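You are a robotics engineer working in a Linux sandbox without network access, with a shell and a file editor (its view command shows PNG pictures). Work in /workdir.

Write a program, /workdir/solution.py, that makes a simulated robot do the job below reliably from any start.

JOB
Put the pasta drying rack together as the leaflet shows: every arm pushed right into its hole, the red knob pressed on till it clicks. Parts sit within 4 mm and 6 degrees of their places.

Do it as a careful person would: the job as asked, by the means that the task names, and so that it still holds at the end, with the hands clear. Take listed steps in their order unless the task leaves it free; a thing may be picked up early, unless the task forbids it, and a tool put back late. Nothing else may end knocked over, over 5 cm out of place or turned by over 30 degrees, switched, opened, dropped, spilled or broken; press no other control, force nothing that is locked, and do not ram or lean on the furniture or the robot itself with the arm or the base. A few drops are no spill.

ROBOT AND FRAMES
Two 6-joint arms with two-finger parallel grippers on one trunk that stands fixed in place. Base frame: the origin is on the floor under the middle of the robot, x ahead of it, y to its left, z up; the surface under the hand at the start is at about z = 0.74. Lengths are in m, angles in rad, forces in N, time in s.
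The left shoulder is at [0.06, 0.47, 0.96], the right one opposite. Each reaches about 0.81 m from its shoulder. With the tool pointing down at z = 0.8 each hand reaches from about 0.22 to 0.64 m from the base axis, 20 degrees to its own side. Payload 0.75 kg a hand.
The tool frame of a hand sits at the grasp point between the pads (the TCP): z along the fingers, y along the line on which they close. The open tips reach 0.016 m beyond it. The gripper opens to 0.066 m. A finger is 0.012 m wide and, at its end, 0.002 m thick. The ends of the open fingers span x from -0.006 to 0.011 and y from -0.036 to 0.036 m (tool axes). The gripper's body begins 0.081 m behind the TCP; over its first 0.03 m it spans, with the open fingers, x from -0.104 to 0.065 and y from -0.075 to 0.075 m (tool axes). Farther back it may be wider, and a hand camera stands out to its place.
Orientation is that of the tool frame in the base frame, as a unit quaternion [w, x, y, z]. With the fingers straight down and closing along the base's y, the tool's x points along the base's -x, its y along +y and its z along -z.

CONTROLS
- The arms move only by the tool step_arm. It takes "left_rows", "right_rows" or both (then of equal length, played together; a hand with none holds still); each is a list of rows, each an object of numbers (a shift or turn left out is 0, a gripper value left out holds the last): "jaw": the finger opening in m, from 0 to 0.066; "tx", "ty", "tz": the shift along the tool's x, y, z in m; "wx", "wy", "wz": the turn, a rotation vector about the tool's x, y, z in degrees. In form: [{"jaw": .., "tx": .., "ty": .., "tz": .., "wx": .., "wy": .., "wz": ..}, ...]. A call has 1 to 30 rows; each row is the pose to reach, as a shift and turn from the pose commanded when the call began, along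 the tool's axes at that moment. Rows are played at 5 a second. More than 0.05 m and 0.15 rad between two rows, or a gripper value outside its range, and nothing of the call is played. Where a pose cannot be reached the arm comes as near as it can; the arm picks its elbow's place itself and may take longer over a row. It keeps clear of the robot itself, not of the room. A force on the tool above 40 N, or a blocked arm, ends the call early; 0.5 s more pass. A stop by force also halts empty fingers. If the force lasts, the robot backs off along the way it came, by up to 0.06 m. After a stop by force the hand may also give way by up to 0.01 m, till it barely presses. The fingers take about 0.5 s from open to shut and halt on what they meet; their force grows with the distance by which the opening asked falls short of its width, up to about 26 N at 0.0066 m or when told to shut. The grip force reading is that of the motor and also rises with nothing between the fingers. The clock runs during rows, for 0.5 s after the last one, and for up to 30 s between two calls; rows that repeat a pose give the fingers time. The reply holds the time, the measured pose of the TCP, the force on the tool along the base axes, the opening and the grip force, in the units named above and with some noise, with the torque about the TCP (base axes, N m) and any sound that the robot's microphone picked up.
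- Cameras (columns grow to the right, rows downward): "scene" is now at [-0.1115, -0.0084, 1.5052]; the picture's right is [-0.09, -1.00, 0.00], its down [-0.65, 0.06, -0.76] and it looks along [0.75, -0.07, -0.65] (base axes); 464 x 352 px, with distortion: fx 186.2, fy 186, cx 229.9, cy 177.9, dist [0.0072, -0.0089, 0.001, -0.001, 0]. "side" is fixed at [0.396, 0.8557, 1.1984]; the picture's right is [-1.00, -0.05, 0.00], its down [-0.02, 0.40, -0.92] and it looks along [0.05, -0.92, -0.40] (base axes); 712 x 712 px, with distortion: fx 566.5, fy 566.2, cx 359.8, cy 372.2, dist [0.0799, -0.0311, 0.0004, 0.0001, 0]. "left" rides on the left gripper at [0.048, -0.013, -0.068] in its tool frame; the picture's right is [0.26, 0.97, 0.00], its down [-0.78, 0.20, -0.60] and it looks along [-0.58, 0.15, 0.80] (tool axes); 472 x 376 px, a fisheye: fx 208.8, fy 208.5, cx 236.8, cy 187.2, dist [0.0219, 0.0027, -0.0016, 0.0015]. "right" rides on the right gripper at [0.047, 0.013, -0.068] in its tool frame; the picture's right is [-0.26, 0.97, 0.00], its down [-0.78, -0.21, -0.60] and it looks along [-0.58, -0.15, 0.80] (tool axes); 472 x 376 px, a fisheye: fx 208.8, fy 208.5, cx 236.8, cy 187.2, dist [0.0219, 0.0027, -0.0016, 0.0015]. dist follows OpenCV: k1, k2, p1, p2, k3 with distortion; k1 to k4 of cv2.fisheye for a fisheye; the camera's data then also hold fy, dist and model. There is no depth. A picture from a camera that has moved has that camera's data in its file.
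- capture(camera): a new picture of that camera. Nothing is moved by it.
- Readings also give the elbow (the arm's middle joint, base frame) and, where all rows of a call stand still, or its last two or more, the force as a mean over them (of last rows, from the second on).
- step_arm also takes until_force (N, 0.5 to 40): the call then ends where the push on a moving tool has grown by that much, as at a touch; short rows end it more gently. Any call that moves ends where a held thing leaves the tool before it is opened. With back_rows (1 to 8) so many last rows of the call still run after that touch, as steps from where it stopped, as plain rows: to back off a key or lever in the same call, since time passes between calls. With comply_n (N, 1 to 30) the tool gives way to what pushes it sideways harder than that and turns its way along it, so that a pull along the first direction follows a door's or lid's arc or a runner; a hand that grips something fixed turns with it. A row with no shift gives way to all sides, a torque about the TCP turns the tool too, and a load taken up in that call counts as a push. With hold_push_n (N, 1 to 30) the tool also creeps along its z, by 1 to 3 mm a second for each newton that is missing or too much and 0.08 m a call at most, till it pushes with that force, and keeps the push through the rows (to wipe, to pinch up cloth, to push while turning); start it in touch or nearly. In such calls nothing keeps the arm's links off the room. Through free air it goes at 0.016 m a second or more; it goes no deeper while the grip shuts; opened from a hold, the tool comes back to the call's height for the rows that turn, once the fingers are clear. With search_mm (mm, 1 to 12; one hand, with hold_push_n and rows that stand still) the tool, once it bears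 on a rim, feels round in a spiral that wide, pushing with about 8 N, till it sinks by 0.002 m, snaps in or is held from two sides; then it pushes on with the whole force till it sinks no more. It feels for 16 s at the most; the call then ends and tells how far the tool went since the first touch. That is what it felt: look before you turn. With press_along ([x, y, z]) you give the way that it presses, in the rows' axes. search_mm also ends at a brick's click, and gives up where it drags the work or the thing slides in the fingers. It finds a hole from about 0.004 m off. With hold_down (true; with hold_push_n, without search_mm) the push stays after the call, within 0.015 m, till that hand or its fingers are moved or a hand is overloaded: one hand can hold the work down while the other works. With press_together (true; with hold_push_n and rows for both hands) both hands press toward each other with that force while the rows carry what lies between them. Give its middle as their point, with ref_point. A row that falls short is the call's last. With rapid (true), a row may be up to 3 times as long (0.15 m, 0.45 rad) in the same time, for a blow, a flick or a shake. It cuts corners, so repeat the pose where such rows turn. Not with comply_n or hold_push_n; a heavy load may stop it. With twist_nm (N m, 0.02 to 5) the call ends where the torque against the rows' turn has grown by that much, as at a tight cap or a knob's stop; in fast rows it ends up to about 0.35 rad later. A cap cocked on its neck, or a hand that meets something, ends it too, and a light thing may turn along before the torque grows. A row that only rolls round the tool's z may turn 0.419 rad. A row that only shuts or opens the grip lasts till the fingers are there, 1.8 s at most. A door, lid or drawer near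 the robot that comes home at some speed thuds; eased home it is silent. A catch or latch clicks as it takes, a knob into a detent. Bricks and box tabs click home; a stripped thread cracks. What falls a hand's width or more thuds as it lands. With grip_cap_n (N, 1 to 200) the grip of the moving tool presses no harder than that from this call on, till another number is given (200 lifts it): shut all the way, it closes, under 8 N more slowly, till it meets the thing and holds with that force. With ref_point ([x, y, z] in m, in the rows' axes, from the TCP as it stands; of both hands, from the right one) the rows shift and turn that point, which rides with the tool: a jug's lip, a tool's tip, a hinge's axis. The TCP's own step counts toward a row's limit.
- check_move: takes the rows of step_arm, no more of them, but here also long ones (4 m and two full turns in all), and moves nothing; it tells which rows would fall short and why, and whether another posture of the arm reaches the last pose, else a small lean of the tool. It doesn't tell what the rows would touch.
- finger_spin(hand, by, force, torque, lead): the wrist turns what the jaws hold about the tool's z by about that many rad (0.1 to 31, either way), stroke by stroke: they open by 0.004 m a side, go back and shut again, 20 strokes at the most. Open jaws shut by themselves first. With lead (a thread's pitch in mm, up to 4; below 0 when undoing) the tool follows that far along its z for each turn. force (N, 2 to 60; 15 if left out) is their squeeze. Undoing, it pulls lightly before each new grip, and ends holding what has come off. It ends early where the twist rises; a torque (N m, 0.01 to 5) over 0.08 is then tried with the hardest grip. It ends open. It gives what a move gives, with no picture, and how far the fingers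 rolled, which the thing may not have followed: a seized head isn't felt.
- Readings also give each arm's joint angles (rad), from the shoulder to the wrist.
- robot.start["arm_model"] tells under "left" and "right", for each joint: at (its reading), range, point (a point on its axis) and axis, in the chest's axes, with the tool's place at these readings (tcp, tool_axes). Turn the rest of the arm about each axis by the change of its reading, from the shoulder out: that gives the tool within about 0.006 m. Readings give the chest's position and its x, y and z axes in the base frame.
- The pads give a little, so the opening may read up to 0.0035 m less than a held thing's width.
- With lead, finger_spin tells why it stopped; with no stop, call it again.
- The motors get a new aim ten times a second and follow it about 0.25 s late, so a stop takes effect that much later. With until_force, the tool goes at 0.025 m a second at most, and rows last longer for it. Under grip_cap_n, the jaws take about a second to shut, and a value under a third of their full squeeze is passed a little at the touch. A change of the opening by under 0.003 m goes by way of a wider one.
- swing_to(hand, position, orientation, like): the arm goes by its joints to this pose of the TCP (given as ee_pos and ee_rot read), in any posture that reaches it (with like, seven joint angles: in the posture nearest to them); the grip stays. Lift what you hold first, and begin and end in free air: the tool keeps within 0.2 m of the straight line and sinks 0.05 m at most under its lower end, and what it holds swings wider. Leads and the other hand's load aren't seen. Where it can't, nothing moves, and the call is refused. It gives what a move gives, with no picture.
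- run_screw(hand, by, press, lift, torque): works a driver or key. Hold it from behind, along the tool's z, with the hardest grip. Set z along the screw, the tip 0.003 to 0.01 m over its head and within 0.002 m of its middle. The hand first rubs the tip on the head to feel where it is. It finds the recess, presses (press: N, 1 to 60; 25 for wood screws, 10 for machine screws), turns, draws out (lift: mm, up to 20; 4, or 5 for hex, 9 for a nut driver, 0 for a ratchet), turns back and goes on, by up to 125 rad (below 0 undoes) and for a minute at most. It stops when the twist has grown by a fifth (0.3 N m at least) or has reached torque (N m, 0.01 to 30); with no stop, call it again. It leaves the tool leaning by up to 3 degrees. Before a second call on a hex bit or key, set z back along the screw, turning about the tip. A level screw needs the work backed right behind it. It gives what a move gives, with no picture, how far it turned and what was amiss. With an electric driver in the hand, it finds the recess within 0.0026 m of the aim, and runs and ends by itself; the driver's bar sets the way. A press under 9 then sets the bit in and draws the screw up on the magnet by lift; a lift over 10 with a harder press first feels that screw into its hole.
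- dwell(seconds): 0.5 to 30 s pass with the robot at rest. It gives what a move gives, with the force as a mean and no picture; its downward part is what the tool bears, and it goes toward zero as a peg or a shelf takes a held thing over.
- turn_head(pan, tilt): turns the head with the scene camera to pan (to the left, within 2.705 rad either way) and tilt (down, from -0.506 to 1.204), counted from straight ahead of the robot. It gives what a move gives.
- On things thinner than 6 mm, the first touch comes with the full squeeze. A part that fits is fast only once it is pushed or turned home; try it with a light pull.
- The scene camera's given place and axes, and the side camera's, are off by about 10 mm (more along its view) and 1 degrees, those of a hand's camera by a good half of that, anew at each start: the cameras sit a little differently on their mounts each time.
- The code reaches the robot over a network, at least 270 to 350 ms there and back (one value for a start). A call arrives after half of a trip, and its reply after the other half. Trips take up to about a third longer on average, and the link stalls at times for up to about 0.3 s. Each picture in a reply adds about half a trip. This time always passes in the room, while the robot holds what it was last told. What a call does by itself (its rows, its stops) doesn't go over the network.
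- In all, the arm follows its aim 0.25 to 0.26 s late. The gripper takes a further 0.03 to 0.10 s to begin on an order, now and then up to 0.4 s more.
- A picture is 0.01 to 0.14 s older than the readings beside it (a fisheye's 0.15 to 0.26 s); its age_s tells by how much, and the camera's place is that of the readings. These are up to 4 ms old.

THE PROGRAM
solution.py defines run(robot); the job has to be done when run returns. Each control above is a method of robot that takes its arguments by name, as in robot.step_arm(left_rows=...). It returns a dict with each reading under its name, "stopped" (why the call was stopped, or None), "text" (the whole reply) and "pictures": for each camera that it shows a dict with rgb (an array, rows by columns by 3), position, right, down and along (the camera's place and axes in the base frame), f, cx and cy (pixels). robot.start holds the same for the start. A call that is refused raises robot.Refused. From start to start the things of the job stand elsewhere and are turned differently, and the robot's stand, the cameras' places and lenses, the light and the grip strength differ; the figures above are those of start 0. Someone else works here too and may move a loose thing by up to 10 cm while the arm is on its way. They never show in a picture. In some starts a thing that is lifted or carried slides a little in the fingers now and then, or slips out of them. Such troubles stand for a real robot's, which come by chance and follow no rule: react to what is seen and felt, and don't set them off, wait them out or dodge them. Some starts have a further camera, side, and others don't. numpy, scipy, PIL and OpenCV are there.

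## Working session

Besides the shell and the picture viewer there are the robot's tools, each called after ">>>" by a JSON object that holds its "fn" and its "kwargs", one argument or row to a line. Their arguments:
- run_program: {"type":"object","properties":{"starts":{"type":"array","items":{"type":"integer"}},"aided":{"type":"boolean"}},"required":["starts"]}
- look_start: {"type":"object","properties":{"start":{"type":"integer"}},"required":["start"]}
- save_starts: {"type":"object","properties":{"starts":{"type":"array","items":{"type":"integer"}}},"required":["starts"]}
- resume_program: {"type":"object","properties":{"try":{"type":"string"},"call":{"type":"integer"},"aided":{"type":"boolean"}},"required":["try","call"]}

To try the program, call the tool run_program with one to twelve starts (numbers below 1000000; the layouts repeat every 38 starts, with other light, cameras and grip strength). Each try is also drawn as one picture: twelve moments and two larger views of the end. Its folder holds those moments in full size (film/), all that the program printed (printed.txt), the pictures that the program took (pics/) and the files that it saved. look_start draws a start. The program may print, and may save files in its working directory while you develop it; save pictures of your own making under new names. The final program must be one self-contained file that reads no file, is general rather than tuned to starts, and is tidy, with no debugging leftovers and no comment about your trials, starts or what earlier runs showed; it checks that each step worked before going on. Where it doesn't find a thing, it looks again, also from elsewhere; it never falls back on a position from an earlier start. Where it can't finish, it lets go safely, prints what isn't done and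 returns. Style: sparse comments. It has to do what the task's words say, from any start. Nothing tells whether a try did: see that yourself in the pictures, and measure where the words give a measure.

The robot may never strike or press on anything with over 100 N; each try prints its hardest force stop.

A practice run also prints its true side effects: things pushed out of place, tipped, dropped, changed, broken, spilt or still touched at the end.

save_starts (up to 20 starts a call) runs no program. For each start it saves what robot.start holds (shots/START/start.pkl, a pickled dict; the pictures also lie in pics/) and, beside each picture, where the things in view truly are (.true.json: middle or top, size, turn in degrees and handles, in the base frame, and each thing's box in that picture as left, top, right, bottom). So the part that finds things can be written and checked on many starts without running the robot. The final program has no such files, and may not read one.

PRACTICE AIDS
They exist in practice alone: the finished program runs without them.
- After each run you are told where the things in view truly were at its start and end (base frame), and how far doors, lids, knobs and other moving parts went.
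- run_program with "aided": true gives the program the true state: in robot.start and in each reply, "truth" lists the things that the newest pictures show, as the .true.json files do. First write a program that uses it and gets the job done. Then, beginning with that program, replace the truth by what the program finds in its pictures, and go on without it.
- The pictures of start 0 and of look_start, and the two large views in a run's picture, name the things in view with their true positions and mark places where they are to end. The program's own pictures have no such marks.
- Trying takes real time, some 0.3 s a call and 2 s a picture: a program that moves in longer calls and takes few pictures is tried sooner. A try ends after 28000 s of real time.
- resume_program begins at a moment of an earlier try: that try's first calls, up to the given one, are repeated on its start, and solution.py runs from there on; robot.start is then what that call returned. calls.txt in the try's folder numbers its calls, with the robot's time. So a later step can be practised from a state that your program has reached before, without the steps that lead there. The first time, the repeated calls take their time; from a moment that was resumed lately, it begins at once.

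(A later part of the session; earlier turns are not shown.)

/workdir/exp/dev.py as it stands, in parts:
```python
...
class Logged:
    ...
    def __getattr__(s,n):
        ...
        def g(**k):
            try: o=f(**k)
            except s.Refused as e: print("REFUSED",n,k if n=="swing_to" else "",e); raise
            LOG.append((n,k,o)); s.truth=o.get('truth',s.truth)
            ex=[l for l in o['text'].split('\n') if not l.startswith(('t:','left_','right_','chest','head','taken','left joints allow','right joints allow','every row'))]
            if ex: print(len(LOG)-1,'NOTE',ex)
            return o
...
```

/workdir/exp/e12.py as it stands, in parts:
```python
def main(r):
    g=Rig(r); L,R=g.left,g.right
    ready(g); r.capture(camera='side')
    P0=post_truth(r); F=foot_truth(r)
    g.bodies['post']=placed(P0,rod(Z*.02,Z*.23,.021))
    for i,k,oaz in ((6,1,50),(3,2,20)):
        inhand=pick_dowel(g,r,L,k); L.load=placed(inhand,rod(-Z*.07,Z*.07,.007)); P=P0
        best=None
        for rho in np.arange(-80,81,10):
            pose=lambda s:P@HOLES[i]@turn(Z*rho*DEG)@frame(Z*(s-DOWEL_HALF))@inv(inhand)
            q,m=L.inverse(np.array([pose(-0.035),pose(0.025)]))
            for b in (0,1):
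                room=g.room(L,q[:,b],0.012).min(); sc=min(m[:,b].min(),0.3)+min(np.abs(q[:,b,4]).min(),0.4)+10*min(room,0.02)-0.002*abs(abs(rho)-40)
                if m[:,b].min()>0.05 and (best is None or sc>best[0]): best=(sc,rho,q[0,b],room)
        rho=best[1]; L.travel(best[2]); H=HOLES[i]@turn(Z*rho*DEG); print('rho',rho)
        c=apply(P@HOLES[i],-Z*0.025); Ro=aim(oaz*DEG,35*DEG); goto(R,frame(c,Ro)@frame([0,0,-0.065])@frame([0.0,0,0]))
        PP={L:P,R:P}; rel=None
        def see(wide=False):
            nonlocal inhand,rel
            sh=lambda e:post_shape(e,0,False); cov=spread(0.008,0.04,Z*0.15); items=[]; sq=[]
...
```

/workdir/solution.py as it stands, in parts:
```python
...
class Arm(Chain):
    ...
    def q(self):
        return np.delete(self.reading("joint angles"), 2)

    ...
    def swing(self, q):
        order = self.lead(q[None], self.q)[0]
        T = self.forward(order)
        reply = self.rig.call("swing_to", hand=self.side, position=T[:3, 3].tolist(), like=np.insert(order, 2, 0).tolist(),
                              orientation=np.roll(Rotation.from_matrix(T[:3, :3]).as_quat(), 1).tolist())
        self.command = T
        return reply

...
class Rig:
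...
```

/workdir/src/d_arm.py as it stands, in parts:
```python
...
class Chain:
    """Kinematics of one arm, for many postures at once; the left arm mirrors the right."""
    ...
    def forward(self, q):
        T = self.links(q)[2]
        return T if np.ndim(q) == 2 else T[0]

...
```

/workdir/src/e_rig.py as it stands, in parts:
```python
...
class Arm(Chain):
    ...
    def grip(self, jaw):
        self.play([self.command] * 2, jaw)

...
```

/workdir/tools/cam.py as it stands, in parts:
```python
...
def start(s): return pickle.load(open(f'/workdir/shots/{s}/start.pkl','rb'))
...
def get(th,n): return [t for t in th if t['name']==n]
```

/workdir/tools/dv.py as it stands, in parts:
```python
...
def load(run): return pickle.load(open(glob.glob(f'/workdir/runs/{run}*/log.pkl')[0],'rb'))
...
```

View /workdir/start0/pics/000_side.png

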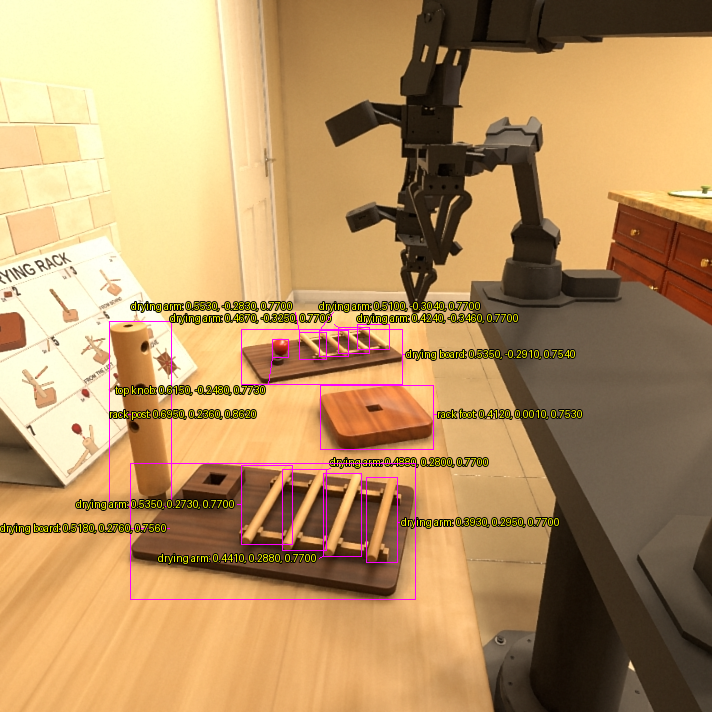

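```bash
cd /workdir && ls runs runs/019_start30 && cat runs/019_start30/printed.txt | head -60 && cat runs/018*/printed.txt | head -40 && cat tools/cam.py tools/tab.py && python tools/tab.py
```

```text
runs:
002_start1
004_start0
005_start0
006_start0
006_start2
007_start0
008_start0
009_start30
010_start30
011_start30
012_start2
013_start0
014_start30
015_start30
016_start30
017_start30
018_start30
019_start30

runs/019_start30:
calls.txt
film
film.png
log.pkl
notes.pkl
pics
printed.txt
solution.py
True
True
dowel 0.91 [-0.1  0.9 -1.8  0.3  0.3  0.1]
dowel 0.87 [ 0.3 -0.6  0.  -0.   0.1 -0.1]
width 0.0098 [-0.7 -0.6  1.4  0.  -0.   0.2]
REFUSED swing_to {'hand': 'left', 'position': [0.5322394433537307, 0.1886390763007233, 1.1524065658914688], 'like': [0.43440557169084026, 0.02250066938401924, 0.0, 1.7888588734495992, -1.3739159717894285, -0.2920789159917092, 0.4906469543923905], 'orientation': [0.6420951329509185, 0.5354623675173961, 0.5477299808102515, 0.031396836385357875]} it found no way there; nothing moved
Traceback (most recent call last):
  File "solution.py", line 675, in call
    reply = getattr(self.robot, name)(**arguments)
  File "solution.py", line 708, in g
    try: o=f(**k)
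           ~^^^^^
Refused: it found no way there; nothing moved

During handling of the above exception, another exception occurred:

Traceback (most recent call last):
  File "solution.py", line 717, in run
    try: main(Logged(robot))
         ~~~~^^^^^^^^^^^^^^^
  File "solution.py", line 768, in main
    rho=best[1]; L.travel(best[2]); H=HOLES[i]@turn(Z*rho*DEG); print('rho',rho)
                 ~~~~~~~~^^^^^^^^^
  File "solution.py", line 638, in travel
    if self.swing(q)["stopped"]:
       ~~~~~~~~~~^^^
  File "solution.py", line 597, in swing
    reply = self.rig.call("swing_to", hand=self.side, position=T[:3, 3].tolist(), like=np.insert(order, 2, 0).tolist(),
  File "solution.py", line 677, in call
    raise Trouble(f"{name} was refused: {refusal}")
<run_path>.Trouble: swing_to was refused: it found no way there; nothing moved
True
True
dowel 0.91 [-0.3  1.1 -1.6  0.4  0.5  0.2]
dowel 0.87 [ 0.1 -0.6  0.1  0.   0.3 -0.1]
width 0.0098 [-0.6  0.2  1.2  0.1 -0.  -0.3]
Traceback (most recent call last):
  File "solution.py", line 670, in call
    reply = getattr(self.robot, name)(**arguments)
  File "solution.py", line 703, in g
    o=f(**k); LOG.append((n,k,o)); s.truth=o.get('truth',s.truth)
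Refused: it found no way there; nothing moved

During handling of the above exception, another exception occurred:

Traceback (most recent call last):
  File "solution.py", line 710, in run
    try: main(Logged(robot))
         ~~~~^^^^^^^^^^^^^^^
  File "solution.py", line 761, in main
    rho=best[1]; L.travel(best[2]); H=HOLES[i]@turn(Z*rho*DEG); print('rho',rho)
                 ~~~~~~~~^^^^^^^^^
  File "solution.py", line 633, in travel
    if self.swing(a + (b - a) * (k + 1) / pieces)["stopped"]:
       ~~~~~~~~~~^^^^^^^^^^^^^^^^^^^^^^^^^^^^^^^^
  File "solution.py", line 597, in swing
    reply = self.rig.call("swing_to", hand=self.side, position=T[:3, 3].tolist(), like=np.insert(order, 2, 0).tolist(),
  File "solution.py", line 672, in call
    raise Trouble(f"{name} was refused: {refusal}")
<run_path>.Trouble: swing_to was refused: it found no way there; nothing moved
import numpy as np,cv2,json,glob,pickle
from scipy.spatial.transform import Rotation as Rot
np.set_printoptions(precision=4, suppress=True, linewidth=170)
def camR(p):
    R=np.c_[p['right'],p['down'],p['along']]; u,_,v=np.linalg.svd(R); return u@v
def projc(p,X):
    X=np.asarray(X,float); d=np.asarray(p['dist'])
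    x,y,z=X[...,0],X[...,1],X[...,2]
    if p['model']=='fisheye':
        r=np.hypot(x,y)+1e-12; t=np.arctan2(r,z); t2=t*t
        s=t*(1+t2*(d[0]+t2*(d[1]+t2*(d[2]+t2*d[3]))))/r
        u,v=x*s,y*s
    else:
        x,y=x/z,y/z; r2=x*x+y*y; k=1+r2*(d[0]+r2*(d[1]+r2*d[4]))
        u=x*k+2*d[2]*x*y+d[3]*(r2+2*x*x); v=y*k+d[2]*(r2+2*y*y)+2*d[3]*x*y
    return np.stack([p['f']*u+p['cx'],p['fy']*v+p['cy']],-1)
def proj(p,X): return projc(p,(np.asarray(X)-p['position'])@camR(p))
def sample(im,uv):
    uv=uv.astype(np.float32); return cv2.remap(im,uv[...,0],uv[...,1],cv2.INTER_LINEAR)
def start(s): return pickle.load(open(f'/workdir/shots/{s}/start.pkl','rb'))
def truth(s):
    th={}
    for f in glob.glob(f'/workdir/shots/{s}/pics/*.true.json'):
        for t in json.load(open(f))['things']: th[(t['name'],tuple(t['centre']))]=t
    return [t for k,t in sorted(th.items())]
def get(th,n): return [t for t in th if t['name']==n]
import json,glob,pickle,os
for s in range(40):
    th={}
    if not os.path.exists(f'shots/{s}'): continue
    for f in glob.glob(f'shots/{s}/pics/*.true.json'):
        for t in json.load(open(f))['things']:
            th[(t['name'],tuple(t['centre']))]=t
    d=pickle.load(open(f'shots/{s}/start.pkl','rb'))
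    g=lambda n:[t for k,t in sorted(th.items()) if k[0]==n]
    o=f"{s:2d} {'S' if 'side' in d['pictures'] else '-'} "
    for n in ['rack foot','rack post','top knob','drying board']:
        for t in g(n):
            o+=f"{n.split()[1]} {t['centre'][0]:.3f},{t['centre'][1]:.3f},{t['centre'][2]:.3f} y{t['yaw']:.0f} "+(f"sz{t['size']} " if n!='drying board' else '')
    a=g('drying arm')
    o+=f" arms {len(a)} {set(tuple(t['size']) for t in a)}"
    o+=str(set(k[0] for k in th)-{'rack foot','rack post','top knob','drying board','drying arm'} or '')
    print(o.replace('0.','.'))
 0 S foot .412,.001,.753 y110 sz[.16, .16, .026] post .695,.236,.862 y-60 sz[.04, .04, .245] knob .615,-.248,.773 y112 sz[.035, .035, .043] board .518,.276,.756 y-99 board .535,-.291,.754 y-64  arms 8 {(.15, .012, .012)}
 1 S foot .599,-.067,.753 y26 sz[.16, .16, .026] post .580,.300,.874 y-107 sz[.04, .04, .245] knob .650,-.320,.761 y125 sz[.035, .035, .043] board .452,.219,.756 y-71 board .475,-.370,.754 y-90  arms 8 {(.15, .012, .012)}
 2 S foot .388,.034,.753 y-103 sz[.16, .16, .026] post .661,.045,.862 y81 sz[.04, .04, .245] knob .658,-.237,.761 y89 sz[.035, .035, .043] board .441,.318,.756 y-86 board .467,-.250,.754 y-87  arms 8 {(.15, .012, .012)}
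 3 S foot .547,.104,.753 y2 sz[.16, .16, .026] post .427,.226,.862 y-167 sz[.04, .04, .245] knob .730,-.298,.773 y30 sz[.035, .035, .043] board .595,.316,.756 y-87 board .603,-.265,.754 y-93  arms 8 {(.15, .012, .012)}
 4 S foot .451,.028,.753 y-68 sz[.16, .16, .026] post .609,.153,.862 y158 sz[.04, .04, .245] knob .626,-.320,.773 y14 sz[.035, .035, .043] board .528,-.246,.754 y-113 board .537,.308,.756 y-88  arms 8 {(.15, .012, .012)}
 5 S foot .555,-.079,.753 y-137 sz[.16, .16, .026] post .646,.076,.862 y-164 sz[.04, .04, .245] knob .605,-.394,.773 y122 sz[.035, .035, .043] board .451,.225,.756 y-89 board .458,-.364,.754 y-84  arms 8 {(.15, .012, .012)}
 6 S foot .511,.115,.753 y180 sz[.16, .16, .026] post .638,.080,.862 y-158 sz[.04, .04, .245] knob .618,-.183,.773 y30 sz[.035, .035, .043] board .525,-.210,.754 y-107 board .525,.374,.756 y-91  arms 8 {(.15, .012, .012)}
 7 S foot .442,.156,.753 y104 sz[.16, .16, .026] post .658,.297,.862 y164 sz[.04, .04, .245] knob .611,-.184,.773 y107 sz[.035, .035, .043] board .463,-.192,.754 y-85 board .467,.380,.756 y-90  arms 8 {(.15, .012, .012)}
 8 S foot .473,.133,.753 y-92 sz[.16, .16, .026] post .649,.117,.862 y-18 sz[.04, .04, .245] knob .640,-.178,.773 y-103 sz[.035, .035, .043] board .477,.369,.756 y-87 board .501,-.210,.754 y-91  arms 8 {(.15, .012, .012)}
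 9 S foot .558,.087,.753 y136 sz[.16, .16, .026] post .444,.302,.862 y-50 sz[.04, .04, .245] knob .636,-.175,.773 y-118 sz[.035, .035, .043] board .475,.430,.756 y-90 board .487,-.169,.754 y-92  arms 8 {(.15, .012, .012)}
10 S foot .380,-.052,.753 y130 sz[.16, .16, .026] post .602,.087,.862 y-59 sz[.04, .04, .245] knob .517,-.327,.773 y-56 sz[.035, .035, .043] board .401,-.308,.754 y-101 board .411,.259,.756 y-93  arms 8 {(.15, .012, .012)}
11 S foot .468,.079,.753 y-148 sz[.16, .16, .026] post .631,.348,.874 y-92 sz[.04, .04, .245] knob .571,-.167,.773 y67 sz[.035, .035, .043] board .450,-.240,.754 y-68 board .480,.315,.756 y-94  arms 8 {(.15, .012, .012)}
12 S foot .521,-.049,.753 y-148 sz[.16, .16, .026] post .321,.152,.862 y-175 sz[.04, .04, .245] knob .510,-.308,.773 y-61 sz[.035, .035, .043] board .425,-.320,.754 y-90 board .425,.280,.756 y-90  arms 8 {(.15, .012, .012)}
13 S foot .393,-.024,.753 y-31 sz[.16, .16, .026] post .665,.286,.862 y45 sz[.04, .04, .245] knob .579,-.309,.773 y151 sz[.035, .035, .043] board .449,.326,.756 y-99 board .457,-.256,.754 y-93  arms 8 {(.15, .012, .012)}
14 S foot .485,.095,.753 y-169 sz[.16, .16, .026] post .626,.096,.862 y-144 sz[.04, .04, .245] knob .576,-.239,.773 y-103 sz[.035, .035, .043] board .482,-.257,.754 y-114 board .490,.323,.756 y-89  arms 8 {(.15, .012, .012)}
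15 S foot .479,.022,.753 y157 sz[.16, .16, .026] post .612,.259,.862 y71 sz[.04, .04, .245] knob .521,-.386,.773 y158 sz[.035, .035, .043] board .404,-.297,.754 y-103 board .408,.265,.756 y-89  arms 8 {(.15, .012, .012)}
16 S foot .571,.067,.753 y-16 sz[.16, .16, .026] post .365,.076,.862 y-67 sz[.04, .04, .245] knob .657,-.296,.761 y121 sz[.035, .035, .043] board .461,-.254,.754 y-92 board .477,.317,.756 y-97  arms 8 {(.15, .012, .012)}
17 S foot .488,.038,.753 y69 sz[.16, .16, .026] post .328,.193,.862 y-165 sz[.04, .04, .245] knob .530,-.225,.773 y-118 sz[.035, .035, .043] board .404,.355,.756 y-82 board .425,-.212,.754 y-92  arms 8 {(.15, .012, .012)}
18 S foot .407,.098,.753 y-53 sz[.16, .16, .026] post .301,.302,.862 y31 sz[.04, .04, .245] knob .614,-.175,.773 y-35 sz[.035, .035, .043] board .475,.430,.756 y-90 board .479,-.166,.754 y-81  arms 8 {(.15, .012, .012)}
19 S foot .369,.049,.753 y-135 sz[.16, .16, .026] post .612,.345,.862 y-55 sz[.04, .04, .245] knob .600,-.281,.761 y13 sz[.035, .035, .043] board .418,.307,.756 y-90 board .423,-.248,.754 y-92  arms 8 {(.15, .012, .012)}
20 S foot .411,-.084,.753 y-13 sz[.16, .16, .026] post .529,.305,.874 y-81 sz[.04, .04, .245] knob .631,-.310,.773 y-115 sz[.035, .035, .043] board .471,.215,.756 y-76  arms 8 {(.15, .012, .012)}
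21 S foot .490,.041,.753 y132 sz[.16, .16, .026] post .778,.252,.862 y8 sz[.04, .04, .245] knob .739,-.270,.761 y-88 sz[.035, .035, .043] board .566,.319,.756 y-85 board .575,-.270,.754 y-90  arms 8 {(.15, .012, .012)}
22 S foot .502,-.023,.753 y-55 sz[.16, .16, .026] post .492,.182,.862 y127 sz[.04, .04, .245] knob .617,-.266,.773 y28 sz[.035, .035, .043] board .456,.327,.756 y-87 board .475,-.270,.754 y-90  arms 8 {(.15, .012, .012)}
23 S foot .415,-.066,.753 y38 sz[.16, .16, .026] post .656,-.019,.862 y-149 sz[.04, .04, .245] knob .591,-.293,.773 y-100 sz[.035, .035, .043] board .437,.222,.756 y-85  arms 8 {(.15, .012, .012)}
24 S foot .463,-.111,.753 y108 sz[.16, .16, .026] post .318,.054,.862 y103 sz[.04, .04, .245] knob .611,-.363,.761 y-164 sz[.035, .035, .043] board .425,-.370,.754 y-90 board .444,.207,.756 y-96  arms 8 {(.15, .012, .012)}
25 S foot .589,.064,.753 y-166 sz[.16, .16, .026] post .309,.078,.862 y120 sz[.04, .04, .245] knob .707,-.278,.758 y-84 sz[.035, .035, .043] board .461,-.310,.754 y-96 board .484,.280,.756 y-88  arms 8 {(.15, .012, .012)}
26 S foot .479,.072,.753 y-61 sz[.16, .16, .026] post .306,.171,.862 y121 sz[.04, .04, .245] knob .621,-.190,.761 y121 sz[.035, .035, .043] board .449,-.243,.754 y-92 board .464,.320,.756 y-93  arms 8 {(.15, .012, .012)}
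27 S foot .479,.056,.753 y-96 sz[.16, .16, .026] post .661,.163,.862 y86 sz[.04, .04, .245] knob .595,-.385,.773 y179 sz[.035, .035, .043] board .437,.277,.756 y-82 board .449,-.310,.754 y-97  arms 8 {(.15, .012, .012)}
28 S foot .530,-.040,.753 y92 sz[.16, .16, .026] post .456,.124,.862 y-46 sz[.04, .04, .245] knob .555,-.375,.773 y158 sz[.035, .035, .043] board .407,.273,.756 y-89  arms 8 {(.15, .012, .012)}
29 S foot .399,-.036,.753 y67 sz[.16, .16, .026] post .273,.133,.862 y-137 sz[.04, .04, .245] knob .554,-.260,.773 y-56 sz[.035, .035, .043] board .425,-.320,.754 y-90 board .434,.277,.756 y-89  arms 8 {(.15, .012, .012)}
30 S foot .433,.023,.753 y-39 sz[.16, .16, .026] post .514,.197,.862 y94 sz[.04, .04, .245] knob .623,-.289,.773 y30 sz[.035, .035, .043] board .475,.330,.756 y-90 board .498,-.262,.754 y-97  arms 8 {(.15, .012, .012)}
31 S foot .359,.084,.753 y66 sz[.16, .16, .026] post .541,.228,.862 y101 sz[.04, .04, .245] knob .545,-.197,.773 y-114 sz[.035, .035, .043] board .401,-.216,.754 y-93 board .422,.373,.756 y-86  arms 8 {(.15, .012, .012)}
32 S foot .411,-.027,.753 y94 sz[.16, .16, .026] post .446,.202,.862 y54 sz[.04, .04, .245] knob .554,-.338,.773 y177 sz[.035, .035, .043] board .425,-.270,.754 y-90 board .425,.330,.756 y-90  arms 8 {(.15, .012, .012)}
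33 S foot .534,-.107,.753 y-36 sz[.16, .16, .026] post .645,.060,.862 y-87 sz[.04, .04, .245] knob .614,-.296,.773 y-18 sz[.035, .035, .043] board .449,.215,.756 y-83 board .465,-.361,.754 y-90  arms 8 {(.15, .012, .012)}
34 S foot .547,.029,.753 y177 sz[.16, .16, .026] post .325,.338,.862 y131 sz[.04, .04, .245] knob .597,-.406,.773 y172 sz[.035, .035, .043] board .513,-.304,.754 y-111 board .525,.280,.756 y-90  arms 8 {(.15, .012, .012)}
35 S foot .468,-.082,.753 y-112 sz[.16, .16, .026] post .285,.245,.862 y-53 sz[.04, .04, .245] knob .675,-.311,.761 y167 sz[.035, .035, .043] board .488,.219,.756 y-86  arms 8 {(.15, .012, .012)}
36 S foot .463,.039,.753 y64 sz[.16, .16, .026] post .514,.187,.862 y-2 sz[.04, .04, .245] knob .603,-.257,.773 y158 sz[.035, .035, .043] board .425,.380,.756 y-90 board .457,-.197,.754 y-96  arms 8 {(.15, .012, .012)}
37 S foot .556,-.019,.753 y146 sz[.16, .16, .026] post .771,.147,.862 y-28 sz[.04, .04, .245] knob .717,-.209,.773 y139 sz[.035, .035, .043] board .571,.323,.756 y-78 board .589,-.264,.754 y-94  arms 8 {(.15, .012, .012)}
38 S foot .412,.001,.753 y110 sz[.16, .16, .026] post .695,.236,.862 y-60 sz[.04, .04, .245] knob .615,-.248,.773 y112 sz[.035, .035, .043] board .518,.276,.756 y-99 board .535,-.291,.754 y-64  arms 8 {(.15, .012, .012)}
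39 S foot .599,-.067,.753 y26 sz[.16, .16, .026] post .580,.300,.874 y-107 sz[.04, .04, .245] knob .650,-.320,.761 y125 sz[.035, .035, .043] board .452,.219,.756 y-71 board .475,-.370,.754 y-90  arms 8 {(.15, .012, .012)}
```

```bash
cd /workdir && cat > tmp/q.py <<'E'
exec(open('/workdir/tools/dv.py').read())
import sys
for run in sys.argv[1:]:
    L=load(run); print(run)
    for i,(n,k,o) in enumerate(L):
        if n in('swing_to','step_arm'):
            h=k.get('hand') or ('left' if 'left_rows' in k else 'right')
            print(i,n,h,'t %.1f'%o['t'],np.delete(k['like'],2).round(2) if 'like' in k else len(k[h+'_rows']),'->',np.delete(o[h+'_joint angles'],2).round(2),o[h+'_ee_pos'])
E
python tmp/q.py 019 016 | cut -c1-170; python - <<'E'
import pickle
d=pickle.load(open('/workdir/shots/0/start.pkl','rb')); print(d['arm_model'])
E
```

```text
019
1 step_arm left t 68.3 9 -> [ 0.81  0.12  1.53  0.19  0.72 -0.3 ] [0.41, 0.0676, 1.0882]
2 step_arm right t 70.8 8 -> [ 0.88  0.33  1.75  0.12  0.48 -0.2 ] [0.385, -0.0557, 0.9132]
3 swing_to right t 72.9 [ 0.73 -0.5   1.92 -0.41  1.27  0.77] -> [ 0.73 -0.48  1.92 -0.4   1.26  0.77] [0.3283, -0.3301, 1.1271]
4 swing_to right t 74.1 [ 0.73 -0.49  1.92 -0.4   1.27  0.77] -> [ 0.73 -0.48  1.92 -0.41  1.26  0.77] [0.3284, -0.3308, 1.1267]
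6 swing_to left t 76.9 [ 0.73 -0.49  1.93 -0.41  1.25  0.77] -> [ 0.73 -0.48  1.92 -0.4   1.25  0.76] [0.3304, 0.3266, 1.1241]
7 swing_to left t 78.0 [ 0.73 -0.48  1.92 -0.4   1.25  0.77] -> [ 0.73 -0.48  1.93 -0.4   1.25  0.76] [0.3303, 0.3268, 1.1238]
10 swing_to left t 81.5 [ 0.29 -0.02  2.04  0.29  1.12  0.72] -> [ 0.29 -0.01  2.04  0.28  1.13  0.72] [0.358, 0.3288, 0.9353]
11 swing_to left t 83.5 [-0.16  0.44  2.15  0.98  1.    0.68] -> [-0.15  0.44  2.15  0.97  1.    0.67] [0.3917, 0.3808, 0.8077]
12 step_arm left t 85.1 2 -> [-0.15  0.44  2.15  0.98  1.    0.68] [0.3916, 0.3806, 0.8074]
14 step_arm left t 87.8 4 -> [-0.08  0.51  2.14  1.06  0.93  0.63] [0.3974, 0.3584, 0.7866]
16 step_arm left t 90.2 3 -> [-0.03  0.56  2.14  1.13  0.88  0.58] [0.3966, 0.3407, 0.7679]
17 step_arm left t 91.7 2 -> [-0.03  0.57  2.14  1.14  0.88  0.58] [0.3976, 0.3404, 0.767]
18 step_arm left t 93.2 2 -> [-0.03  0.57  2.14  1.14  0.88  0.58] [0.3979, 0.3403, 0.7671]
19 step_arm left t 95.3 6 -> [-0.03  0.38  2.15  1.03  0.96  0.76] [0.3969, 0.3404, 0.8271]
20 swing_to left t 97.0 [0.08 0.22 2.02 0.45 0.74 0.73] -> [0.08 0.25 2.03 0.46 0.74 0.72] [0.4489, 0.381, 0.8547]
21 swing_to left t 98.8 [ 0.19  0.08  1.89 -0.14  0.51  0.7 ] -> [ 0.19  0.1   1.9  -0.13  0.52  0.7 ] [0.5332, 0.3937, 0.9647]
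22 swing_to left t 100.5 [ 0.31  0.05  1.84 -0.76  0.11  0.59] -> [ 0.31  0.08  1.84 -0.81  0.12  0.66] [0.5842, 0.3191, 1.0682]
016
1 step_arm left t 68.3 9 -> [ 0.81  0.12  1.53  0.19  0.72 -0.3 ] [0.41, 0.0676, 1.0882]
2 step_arm right t 70.8 8 -> [ 0.88  0.33  1.75  0.12  0.48 -0.2 ] [0.385, -0.0557, 0.9132]
3 step_arm right t 74.6 14 -> [ 0.74 -0.49  1.93 -0.4   1.24  0.78] [0.3269, -0.327, 1.1273]
4 swing_to right t 75.7 [ 0.73 -0.49  1.92 -0.4   1.26  0.77] -> [ 0.74 -0.49  1.94 -0.4   1.26  0.77] [0.3262, -0.3295, 1.1257]
6 step_arm left t 79.8 11 -> [ 0.74 -0.5   1.92 -0.41  1.25  0.78] [0.3276, 0.3287, 1.1323]
7 swing_to left t 80.9 [ 0.73 -0.49  1.92 -0.41  1.25  0.77] -> [ 0.74 -0.49  1.93 -0.4   1.25  0.77] [0.3284, 0.328, 1.1274]
10 step_arm left t 88.1 23 -> [-0.18  0.37  2.33  1.02  0.95  0.56] [0.3429, 0.3811, 0.8044]
12 step_arm left t 90.7 3 -> [-0.11  0.44  2.33  1.12  0.89  0.5 ] [0.3484, 0.3614, 0.785]
14 step_arm left t 93.1 3 -> [-0.05  0.5   2.32  1.22  0.85  0.43] [0.3491, 0.3429, 0.7679]
15 step_arm left t 94.2 1 -> [-0.04  0.5   2.32  1.23  0.85  0.42] [0.3504, 0.3411, 0.7682]
16 step_arm left t 95.7 2 -> [-0.04  0.5   2.32  1.23  0.85  0.43] [0.3519, 0.3412, 0.7693]
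17 step_arm left t 97.2 2 -> [-0.04  0.5   2.32  1.23  0.85  0.43] [0.3521, 0.3409, 0.7695]
18 step_arm left t 99.3 6 -> [-0.04  0.28  2.34  1.09  0.92  0.66] [0.3507, 0.339, 0.8295]
19 step_arm left t 103.6 16 -> [0.54 0.55 1.42 0.6  0.8  0.66] [0.505, 0.1114, 0.9053]
21 step_arm left t 105.9 2 -> [0.55 0.56 1.45 0.67 0.75 0.57] [0.5001, 0.1042, 0.8914]
23 step_arm left t 107.6 1 -> [0.56 0.56 1.47 0.66 0.73 0.59] [0.4971, 0.1015, 0.8902]
25 step_arm left t 109.6 2 -> [0.57 0.52 1.49 0.59 0.71 0.67] [0.4944, 0.1031, 0.9029]
27 step_arm left t 111.7 3 -> [0.6  0.49 1.5  0.51 0.7  0.78] [0.4893, 0.1013, 0.9084]
29 step_arm left t 113.7 2 -> [0.6  0.5  1.51 0.51 0.68 0.78] [0.4885, 0.101, 0.9037]
31 step_arm left t 115.7 3 -> [0.61 0.5  1.51 0.49 0.67 0.8 ] [0.489, 0.0999, 0.902]
33 step_arm left t 118.0 4 -> [0.61 0.51 1.51 0.5  0.66 0.8 ] [0.4896, 0.099, 0.8977]
35 step_arm left t 120.6 6 -> [0.61 0.51 1.52 0.5  0.64 0.82] [0.4898, 0.0978, 0.8958]
37 step_arm left t 123.5 7 -> [0.63 0.51 1.52 0.49 0.63 0.84] [0.4854, 0.0912, 0.8948]
39 step_arm left t 126.1 6 -> [0.64 0.52 1.52 0.49 0.63 0.84] [0.4829, 0.0878, 0.894]
41 step_arm left t 127.9 1 -> [0.64 0.52 1.52 0.49 0.63 0.84] [0.483, 0.0886, 0.8939]
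42 step_arm left t 129.4 2 -> [0.64 0.52 1.52 0.49 0.63 0.83] [0.483, 0.0886, 0.8941]
43 step_arm left t 131.6 6 -> [0.61 0.38 1.58 0.47 0.7  0.84] [0.4704, 0.1125, 0.9362]
46 step_arm left t 138.0 22 -> [-0.14  0.53  1.96  0.94  1.04  0.77] [0.4426, 0.3836, 0.8099]
48 step_arm left t 140.6 4 -> [-0.07  0.6   1.94  1.    0.99  0.75] [0.4458, 0.3575, 0.7865]
50 step_arm left t 143.1 3 -> [-0.03  0.64  1.94  1.06  0.94  0.72] [0.4463, 0.341, 0.7695]
51 step_arm left t 144.6 2 -> [-0.03  0.64  1.93  1.05  0.94  0.72] [0.4468, 0.3412, 0.7693]
52 step_arm left t 146.1 2 -> [-0.03  0.64  1.93  1.05  0.94  0.72] [0.4472, 0.3409, 0.7691]
53 step_arm left t 148.2 6 -> [-0.03  0.48  1.94  0.96  1.03  0.87] [0.4478, 0.3409, 0.8293]
54 step_arm left t 155.1 30 -> [ 0.3   0.13  1.75 -0.6   0.31  0.72] [0.5961, 0.3425, 1.0516]
55 step_arm left t 162.0 30 -> [ 0.64  0.    1.74 -2.22 -0.74  0.48] [0.3852, 0.0922, 1.1053]
56 step_arm left t 165.2 12 -> [ 0.79  0.08  1.76 -2.63 -0.87  0.38] [0.329, 0.089, 1.0098]
58 step_arm left t 168.0 3 -> [ 0.78  0.19  1.66 -2.6  -0.95  0.28] [0.3396, 0.075, 0.9937]
60 step_arm left t 169.8 1 -> [ 0.78  0.21  1.63 -2.6  -0.97  0.26] [0.3433, 0.0722, 0.9932]
62 step_arm left t 171.4 1 -> [ 0.78  0.21  1.63 -2.6  -0.97  0.25] [0.343, 0.0729, 0.9932]
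64 step_arm left t 173.6 3 -> [ 0.78  0.23  1.62 -2.59 -0.96  0.25] [0.3472, 0.0691, 0.9878]
66 step_arm left t 175.3 2 -> [ 0.78  0.25  1.61 -2.59 -0.95  0.26] [0.3514, 0.0657, 0.9851]
68 step_arm left t 177.2 2 -> [ 0.78  0.26  1.59 -2.59 -0.95  0.26] [0.3529, 0.0614, 0.9829]
70 step_arm left t 179.2 3 -> [ 0.78  0.29  1.58 -2.59 -0.95  0.25] [0.3551, 0.0568, 0.9779]
72 step_arm left t 181.3 3 -> [ 0.78  0.3   1.56 -2.59 -0.95  0.24] [0.3581, 0.0535, 0.9763]
74 step_arm left t 183.5 3 -> [ 0.78  0.33  1.54 -2.58 -0.95  0.24] [0.3635, 0.0503, 0.9718]
76 step_arm left t 185.5 3 -> [ 0.78  0.35  1.51 -2.59 -0.95  0.25] [0.3676, 0.046, 0.9713]
78 step_arm left t 187.2 1 -> [ 0.78  0.35  1.51 -2.59 -0.95  0.25] [0.3682, 0.046, 0.9695]
79 step_arm left t 188.7 2 -> [ 0.78  0.35  1.51 -2.59 -0.95  0.25] [0.3684, 0.0453, 0.9701]
80 step_arm left t 190.6 5 -> [ 0.73  0.25  1.51 -2.61 -1.05  0.26] [0.3695, 0.0726, 1.0123]
{'left': {'at': [0.68626, 0.03892, 0.0, 1.43885, 0.00105, 1.67918, 0.6812], 'range': [[-3.05433, 3.05433], [-1.81514, 1.22173], [0.0, 0.0], [0.03491, 3.10669], [-3.05433, 3.05433], [-1.8326, 2.19911], [-3.05433, 3.05433]], 'point': [[0.06, 0.47, -0.048], [0.06, 0.47, 0.0], [0.06, 0.47, 0.0], [0.115, 0.4249, 0.2975], [0.2691, 0.2987, 0.3161], [0.3461, 0.2357, 0.3254], [0.3448, 0.2366, 0.2206]], 'axis': [[0.0, 0.0, -1.0], [0.6336, 0.7736, 0.0], [0.0, 0.0, 0.0], [0.6336, 0.7736, 0.0], [-0.7703, 0.6309, -0.093], [0.6337, 0.7736, -0.0011], [0.0125, -0.0088, 0.9999]], 'slides': [False, False, False, False, False, False, False], 'tcp': [0.3437, 0.2374, 0.1256], 'tool_axes': [[-0.9999, 0.0042, 0.0117], [0.0043, 1.0, 0.0088], [-0.0117, 0.0088, -0.9999]]}, 'right': {'at': [0.9903, 0.67963, 0.0, 0.88733, 0.00227, 1.59279, 0.98646], 'range': [[-3.05433, 3.05433], [-1.81514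, 1.22173], [0.0, 0.0], [0.03491, 3.10669], [-3.05433, 3.05433], [-1.8326, 2.19911], [-3.05433, 3.05433]], 'point': [[0.06, -0.47, -0.048], [0.06, -0.47, 0.0], [0.06, -0.47, 0.0], [0.1888, -0.2736, 0.1959], [0.2985, -0.1064, 0.1967], [0.3533, -0.0227, 0.1971], [0.3521, -0.0242, 0.0923]], 'axis': [[0.0, 0.0, 1.0], [-0.8362, 0.5484, 0.0], [0.0, 0.0, 0.0], [-0.8362, 0.5484, 0.0], [0.5484, 0.8362, 0.0038], [-0.8362, 0.5484, 0.0023], [-0.0119, -0.0139, -0.9998]], 'slides': [False, False, False, False, False, False, False], 'tcp': [0.351, -0.0255, -0.0026], 'tool_axes': [[-0.9999, -0.0031, 0.0112], [-0.0033, 0.9999, -0.0139], [-0.0111, -0.0139, -0.9998]]}}
```

```bash
cd /workdir && cat > exp/e13.py <<'E'
def main(r):
    g=Rig(r); L,R=g.left,g.right
    R.swing(np.array([-0.3,-0.6,1.5,0,1.0,0]))
    rng=np.random.default_rng(0)
    def sw(q):
        q0=L.q
        try: o=L.swing(q); res='ok  ' if np.abs(L.q-q).max()<0.15 else 'ELSE'
        except Trouble as e: res='REF '
        print(res,q0.round(2),q.round(2),L.q.round(2) if res=='ELSE' else '')
    base=np.array([0.3,-0.1,1.6,0,0,0.5])
    for q4 in (0,-0.7,-1.4,1.0,2.0,-2.5):
        for q5 in (0.6,0.3,-0.3,-0.6,0.6,-0.6,0.1,-0.1,0.6):
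            sw(base+[0,0,0,q4,q5,0])
E
cat > build.sh <<'E'
#!/bin/sh
# usage: build.sh [experiment]
if [ -n "$1" ]; then cat src/[a-y]_*.py exp/dev.py exp/$1.py > solution.py; else cat src/*.py > solution.py; fi
python -m py_compile solution.py
E
chmod +x build.sh; sed -i 's/except s.Refused as e: print("REFUSED",n,k if n=="swing_to" else "",e); raise/except s.Refused as e: print("REFUSED",n,e); raise/' exp/dev.py; ./build.sh e13
```

```text
(no output)
```

>>> {"fn": "run_program", "kwargs": {
  "starts": [30],
  "aided": true
}}

```text
start 30: the program ran to its end; ended at 108 s after 55 calls; force stops 0; side effects: none; picture: runs/020_start30/film.png
truly, at the start (base frame, m): rack foot middle [0.433, 0.023, 0.753], turned -39.0 degrees; rack post middle [0.514, 0.197, 0.862], turned 94.0 degrees; drying arm middle [0.349, 0.33, 0.77], turned -90.0 degrees; drying arm middle [0.375, -0.248, 0.77], turned -97.0 degrees; drying arm middle [0.397, 0.33, 0.77], turned -90.0 degrees; drying arm middle [0.423, -0.253, 0.77], turned -97.0 degrees; drying arm middle [0.445, 0.33, 0.77], turned -90.0 degrees; drying arm middle [0.471, -0.259, 0.77], turned -97.0 degrees; drying arm middle [0.493, 0.33, 0.77], turned -90.0 degrees; drying arm middle [0.518, -0.264, 0.77], turned -97.0 degrees; top knob middle [0.623, -0.289, 0.773], turned 30.0 degrees; drying board middle [0.475, 0.33, 0.756], turned -90.0 degrees; drying board middle [0.498, -0.262, 0.754], turned -97.0 degrees
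truly, at the end (base frame, m): rack foot middle [0.433, 0.023, 0.753], turned -39.0 degrees; rack post middle [0.514, 0.197, 0.862], turned 94.0 degrees; drying arm middle [0.349, 0.33, 0.77], turned -90.0 degrees; drying arm middle [0.375, -0.248, 0.77], turned -97.0 degrees; drying arm middle [0.397, 0.33, 0.77], turned -90.0 degrees; drying arm middle [0.423, -0.253, 0.77], turned -97.0 degrees; drying arm middle [0.445, 0.33, 0.77], turned -90.0 degrees; drying arm middle [0.471, -0.259, 0.77], turned -97.0 degrees; drying arm middle [0.493, 0.33, 0.77], turned -90.0 degrees; drying arm middle [0.518, -0.264, 0.77], turned -97.0 degrees; top knob middle [0.623, -0.289, 0.773], turned 30.0 degrees
-1.39  0.31  0.49] [ 0.3 -0.1  1.6 -1.4 -0.3  0.5] 
ok   [ 0.3  -0.1   1.6  -1.41 -0.29  0.51] [ 0.3 -0.1  1.6 -1.4 -0.6  0.5] 
ok   [ 0.3  -0.1   1.6  -1.4  -0.6   0.49] [ 0.3 -0.1  1.6 -1.4  0.6  0.5] 
ok   [ 0.3 -0.1  1.6 -1.4  0.6  0.5] [ 0.3 -0.1  1.6 -1.4 -0.6  0.5] 
ok   [ 0.3  -0.1   1.6  -1.41 -0.6   0.5 ] [ 0.3 -0.1  1.6 -1.4  0.1  0.5] 
ok   [ 0.3  -0.1   1.6  -1.39  0.09  0.49] [ 0.3 -0.1  1.6 -1.4 -0.1  0.5] 
ok   [ 0.3  -0.1   1.6  -1.38 -0.09  0.47] [ 0.3 -0.1  1.6 -1.4  0.6  0.5] 
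ok   [ 0.3  -0.1   1.6  -1.39  0.6   0.49] [ 0.3 -0.1  1.6  1.   0.6  0.5] 
ok   [ 0.3 -0.1  1.6  1.   0.6  0.5] [ 0.3 -0.1  1.6  1.   0.3  0.5] 
ok   [ 0.3  -0.1   1.6   1.01  0.3   0.49] [ 0.3 -0.1  1.6  1.  -0.3  0.5] 
ok   [ 0.3  -0.1   1.6   1.   -0.29  0.51] [ 0.3 -0.1  1.6  1.  -0.6  0.5] 
ok   [ 0.3  -0.1   1.6   1.   -0.6   0.51] [ 0.3 -0.1  1.6  1.   0.6  0.5] 
ok   [ 0.3 -0.1  1.6  1.   0.6  0.5] [ 0.3 -0.1  1.6  1.  -0.6  0.5] 
ok   [ 0.3  -0.1   1.6   1.02 -0.6   0.49] [ 0.3 -0.1  1.6  1.   0.1  0.5] 
ok   [ 0.3 -0.1  1.6  1.   0.1  0.5] [ 0.3 -0.1  1.6  1.  -0.1  0.5] 
ok   [ 0.3  -0.1   1.6   0.99 -0.09  0.52] [ 0.3 -0.1  1.6  1.   0.6  0.5] 
ok   [ 0.3 -0.1  1.6  1.   0.6  0.5] [ 0.3 -0.1  1.6  2.   0.6  0.5] 
ok   [ 0.3  -0.1   1.6   1.99  0.6   0.5 ] [ 0.3 -0.1  1.6  2.   0.3  0.5] 
ok   [ 0.3  -0.1   1.6   2.01  0.3   0.48] [ 0.3 -0.1  1.6  2.  -0.3  0.5] 
ok   [ 0.3  -0.1   1.6   2.02 -0.3   0.48] [ 0.3 -0.1  1.6  2.  -0.6  0.5] 
ok   [ 0.3  -0.1   1.6   2.   -0.6   0.52] [ 0.3 -0.1  1.6  2.   0.6  0.5] 
ok   [ 0.3  -0.1   1.6   2.    0.59  0.51] [ 0.3 -0.1  1.6  2.  -0.6  0.5] 
ok   [ 0.3  -0.1   1.6   2.   -0.6   0.51] [ 0.3 -0.1  1.6  2.   0.1  0.5] 
ok   [ 0.3 -0.1  1.6  2.   0.1  0.5] [ 0.3 -0.1  1.6  2.  -0.1  0.5] 
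ok   [ 0.3  -0.1   1.6   1.99 -0.1   0.51] [ 0.3 -0.1  1.6  2.   0.6  0.5] 
ok   [ 0.3 -0.1  1.6  2.   0.6  0.5] [ 0.3 -0.1  1.6 -2.5  0.6  0.5] 
ok   [ 0.3  -0.1   1.59 -2.48  0.6   0.49] [ 0.3 -0.1  1.6 -2.5  0.3  0.5] 
ok   [ 0.3 -0.1  1.6 -2.5  0.3  0.5] [ 0.3 -0.1  1.6 -2.5 -0.3  0.5] 
ok   [ 0.3 -0.1  1.6 -2.5 -0.3  0.5] [ 0.3 -0.1  1.6 -2.5 -0.6  0.5] 
ok   [ 0.3  -0.1   1.6  -2.49 -0.6   0.49] [ 0.3 -0.1  1.6 -2.5  0.6  0.5] 
ok   [ 0.3  -0.1   1.6  -2.48  0.59  0.48] [ 0.3 -0.1  1.6 -2.5 -0.6  0.5] 
ok   [ 0.3 -0.1  1.6 -2.5 -0.6  0.5] [ 0.3 -0.1  1.6 -2.5  0.1  0.5] 
ok   [ 0.3  -0.1   1.6  -2.49  0.09  0.5 ] [ 0.3 -0.1  1.6 -2.5 -0.1  0.5] 
ok   [ 0.3  -0.1   1.6  -2.48 -0.1   0.47] [ 0.3 -0.1  1.6 -2.5  0.6  0.5]
```

```bash
cd /workdir && grep -c ok runs/020*/printed.txt; grep -v '^ok' runs/020*/printed.txt; tail -5 runs/019_start30/calls.txt | cut -c1-200; cat > exp/e13.py <<'E'
def main(r):
    g=Rig(r); L,R=g.left,g.right
    q00=L.q
    def sw(q):
        q0=L.q
        try: o=L.swing(q); res='ok  ' if np.abs(L.q-q).max()<0.15 else 'ELSE'
        except Trouble as e: res='REF '
        print(res,q0.round(2),q.round(2),L.q.round(2) if res=='ELSE' else '',L.forward(q)[:3,3].round(3),L.forward(q)[:3,2].round(2))
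    t=np.array([0.434,0.0225,1.789,-1.374,-0.292,0.49])
    for d in ([0,0,0,0,0,0],[0,0,0,0,-.2,0],[0,0,0,0,.15,0],[0,0,0,0,.6,0],[0,0,0,.5,0,0],[-.2,0,0,0,0,0],[0,0,0,0,0,.4],[0,.1,0,0,0,0],[0,0,0,-.5,-.3,0]):
        sw(t+d); sw(q00)
    L.grip(0.03)
    sw(t)
E
./build.sh e13
```

```text
54
67 93.2 s step_arm
68 95.3 s step_arm
69 97.0 s swing_to
70 98.8 s swing_to
71 100.5 s swing_to
```

>>> {"fn": "resume_program", "kwargs": {
  "try": "019_start30",
  "call": 71,
  "aided": true
}}

```text
start 30: the program ran to its end; ended at 122 s after 20 calls; force stops 0; side effects: none; picture: runs/021_start30/film.png
truly, at the start (base frame, m): rack foot middle [0.433, 0.023, 0.753], turned -39.0 degrees; rack post middle [0.514, 0.197, 0.862], turned 94.0 degrees; drying arm middle [0.349, 0.33, 0.77], turned -90.0 degrees; drying arm middle [0.375, -0.248, 0.77], turned -97.0 degrees; drying arm middle [0.397, 0.33, 0.77], turned -90.0 degrees; drying arm middle [0.423, -0.253, 0.77], turned -97.0 degrees; drying arm middle [0.445, 0.33, 0.77], turned -90.0 degrees; drying arm middle [0.471, -0.259, 0.77], turned -97.0 degrees; drying arm middle [0.493, 0.33, 0.77], turned -90.0 degrees; drying arm middle [0.518, -0.264, 0.77], turned -97.0 degrees; top knob middle [0.623, -0.289, 0.773], turned 30.0 degrees; drying board middle [0.475, 0.33, 0.756], turned -90.0 degrees; drying board middle [0.498, -0.262, 0.754], turned -97.0 degrees
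truly, at the end (base frame, m): rack foot middle [0.433, 0.023, 0.753], turned -38.0 degrees; rack post middle [0.433, 0.023, 0.867], turned 52.0 degrees; drying arm middle [0.349, 0.33, 0.77], turned -90.0 degrees; drying arm middle [0.375, -0.248, 0.77], turned -97.0 degrees; drying arm middle [0.476, 0.291, 0.782], turned 6.0 degrees; drying arm middle [0.423, -0.253, 0.77], turned -97.0 degrees; drying arm middle [0.445, 0.33, 0.77], turned -90.0 degrees; drying arm middle [0.471, -0.259, 0.77], turned -97.0 degrees; drying arm middle [0.495, 0.33, 0.77], turned -90.0 degrees; drying arm middle [0.518, -0.264, 0.77], turned -97.0 degrees; top knob middle [0.623, -0.289, 0.773], turned 30.0 degrees; drying board middle [0.498, -0.262, 0.754], turned -97.0 degrees; drying board middle [0.475, 0.33, 0.756], turned -90.0 degrees
 0.31  0.08  1.84 -0.81  0.12  0.66]  [0.585 0.319 1.067] [ 0.89 -0.19 -0.42]
REFUSED swing_to it found no way there; nothing moved
REF  [ 0.31  0.08  1.84 -0.85  0.12  0.7 ] [ 0.43  0.02  1.79 -1.37 -0.49  0.49]  [0.505 0.162 1.163] [ 0.6  -0.79 -0.12]
ok   [ 0.31  0.08  1.84 -0.85  0.12  0.7 ] [ 0.31  0.08  1.84 -0.81  0.12  0.66]  [0.585 0.319 1.067] [ 0.89 -0.19 -0.42]
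REFUSED swing_to it found no way there; nothing moved
REF  [ 0.31  0.08  1.84 -0.78  0.12  0.62] [ 0.43  0.02  1.79 -1.37 -0.14  0.49]  [0.549 0.213 1.145] [ 0.82 -0.53 -0.21]
ok   [ 0.31  0.08  1.84 -0.78  0.12  0.62] [ 0.31  0.08  1.84 -0.81  0.12  0.66]  [0.585 0.319 1.067] [ 0.89 -0.19 -0.42]
ok   [ 0.31  0.08  1.84 -0.8   0.12  0.65] [ 0.43  0.02  1.79 -1.37  0.31  0.49]  [0.575 0.297 1.13 ] [ 0.95 -0.11 -0.28]
ok   [ 0.43  0.02  1.78 -1.35  0.3   0.48] [ 0.31  0.08  1.84 -0.81  0.12  0.66]  [0.585 0.319 1.067] [ 0.89 -0.19 -0.42]
ok   [ 0.31  0.08  1.84 -0.81  0.12  0.65] [ 0.43  0.02  1.79 -0.87 -0.29  0.49]  [0.543 0.197 1.177] [ 0.79 -0.61 -0.05]
ok   [ 0.44  0.02  1.78 -0.87 -0.28  0.49] [ 0.31  0.08  1.84 -0.81  0.12  0.66]  [0.585 0.319 1.067] [ 0.89 -0.19 -0.42]
REFUSED swing_to it found no way there; nothing moved
REF  [ 0.31  0.08  1.84 -0.8   0.12  0.66] [ 0.23  0.02  1.79 -1.37 -0.29  0.49]  [0.579 0.288 1.152] [ 0.85 -0.49 -0.17]
ok   [ 0.31  0.08  1.84 -0.8   0.12  0.66] [ 0.31  0.08  1.84 -0.81  0.12  0.66]  [0.585 0.319 1.067] [ 0.89 -0.19 -0.42]
REFUSED swing_to it found no way there; nothing moved
REF  [ 0.31  0.08  1.84 -0.78  0.12  0.63] [ 0.43  0.02  1.79 -1.37 -0.29  0.89]  [0.532 0.189 1.152] [ 0.74 -0.65 -0.17]
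ok   [ 0.31  0.08  1.84 -0.78  0.12  0.63] [ 0.31  0.08  1.84 -0.81  0.12  0.66]  [0.585 0.319 1.067] [ 0.89 -0.19 -0.42]
REFUSED swing_to it found no way there; nothing moved
REF  [ 0.31  0.08  1.84 -0.8   0.12  0.65] [ 0.43  0.12  1.79 -1.37 -0.29  0.49]  [0.547 0.182 1.097] [ 0.72 -0.64 -0.27]
ok   [ 0.31  0.08  1.84 -0.8   0.12  0.65] [ 0.31  0.08  1.84 -0.81  0.12  0.66]  [0.585 0.319 1.067] [ 0.89 -0.19 -0.42]
REFUSED swing_to it found no way there; nothing moved
REF  [ 0.31  0.08  1.84 -0.81  0.12  0.65] [ 0.43  0.02  1.79 -1.87 -0.59  0.49]  [0.479 0.158 1.115] [ 0.47 -0.81 -0.36]
ok   [ 0.31  0.08  1.84 -0.81  0.12  0.65] [ 0.31  0.08  1.84 -0.81  0.12  0.66]  [0.585 0.319 1.067] [ 0.89 -0.19 -0.42]
12 NOTE ['heard: thud']
ok   [ 0.31  0.08  1.84 -0.79  0.12  0.64] [ 0.43  0.02  1.79 -1.37 -0.29  0.49]  [0.532 0.189 1.152] [ 0.74 -0.65 -0.17]
```

```bash
cd /workdir && cat > tmp/q2.py <<'E'
exec(open('/workdir/tools/dv.py').read())
C=Chain('left'); q0=np.array([0.31,0.08,1.84,-0.81,0.12,0.66]); t=np.array([0.434,0.0225,1.789,-1.374,-0.292,0.49])
def tl(a,b): return np.degrees(np.arccos(C.forward(np.array(a))[2,:3]@C.forward(np.array(b))[2,:3])).round(1)
for d,res in zip(([0,0,0,0,0,0],[0,0,0,0,-.2,0],[0,0,0,0,.15,0],[0,0,0,0,.6,0],[0,0,0,.5,0,0],[-.2,0,0,0,0,0],[0,0,0,0,0,.4],[0,.1,0,0,0,0],[0,0,0,-.5,-.3,0]),'RRRooRRRR'):
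    print(res,tl(q0,t+d),C.forward(t+d)[2,:3].round(2))
s=[[-0.03,0.38,2.15,1.03,0.96,0.76],[0.08,0.25,2.03,0.46,0.74,0.72],[0.19,0.1,1.9,-0.13,0.52,0.7],q0]
print([tl(a,b) for a,b in zip(s,s[1:])],[tl(s[0],b) for b in s],C.forward(q0)[2,:3].round(2))
print([tl(s[0],t+d) for d in ([0,0,0,0,0,0],[0,0,0,0,-.2,0],[0,0,0,0,.15,0],[0,0,0,0,.6,0],[0,0,0,.5,0,0],[-.2,0,0,0,0,0],[0,0,0,0,0,.4],[0,.1,0,0,0,0],[0,0,0,-.5,-.3,0])])
E
python tmp/q2.py
```

```text
R 37.6 [-0.67  0.72 -0.17]
R 37.8 [-0.7   0.71 -0.12]
R 38.2 [-0.64  0.74 -0.21]
o 42.5 [-0.54  0.79 -0.28]
o 23.7 [-0.94  0.34 -0.05]
R 37.6 [-0.67  0.72 -0.17]
R 19.5 [-0.9   0.4  -0.17]
R 33.9 [-0.68  0.69 -0.27]
R 53.1 [-0.34  0.87 -0.36]
[np.float64(37.4), np.float64(41.2), np.float64(41.3)] [np.float64(0.0), np.float64(37.4), np.float64(77.5), np.float64(109.4)] [-0.89  0.17 -0.42]
[np.float64(110.8), np.float64(114.3), np.float64(108.2), np.float64(100.9), np.float64(128.9), np.float64(110.8), np.float64(120.8), np.float64(107.0), np.float64(89.6)]
```

```bash
cd /workdir && python - <<'E'
s=open('exp/e12.py').read()
s=s.replace("for i,k,oaz in ((6,1,50),(3,2,20)):","for i,k,oaz in ((3,1,20),(6,2,50)):").replace("for b in (0,1):","for b in (0,):").replace("print('rho',rho)","print('rho',rho,best[2])")
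open('exp/e12.py','w').write(s)
E
./build.sh e12
```

```text
(no output)
```

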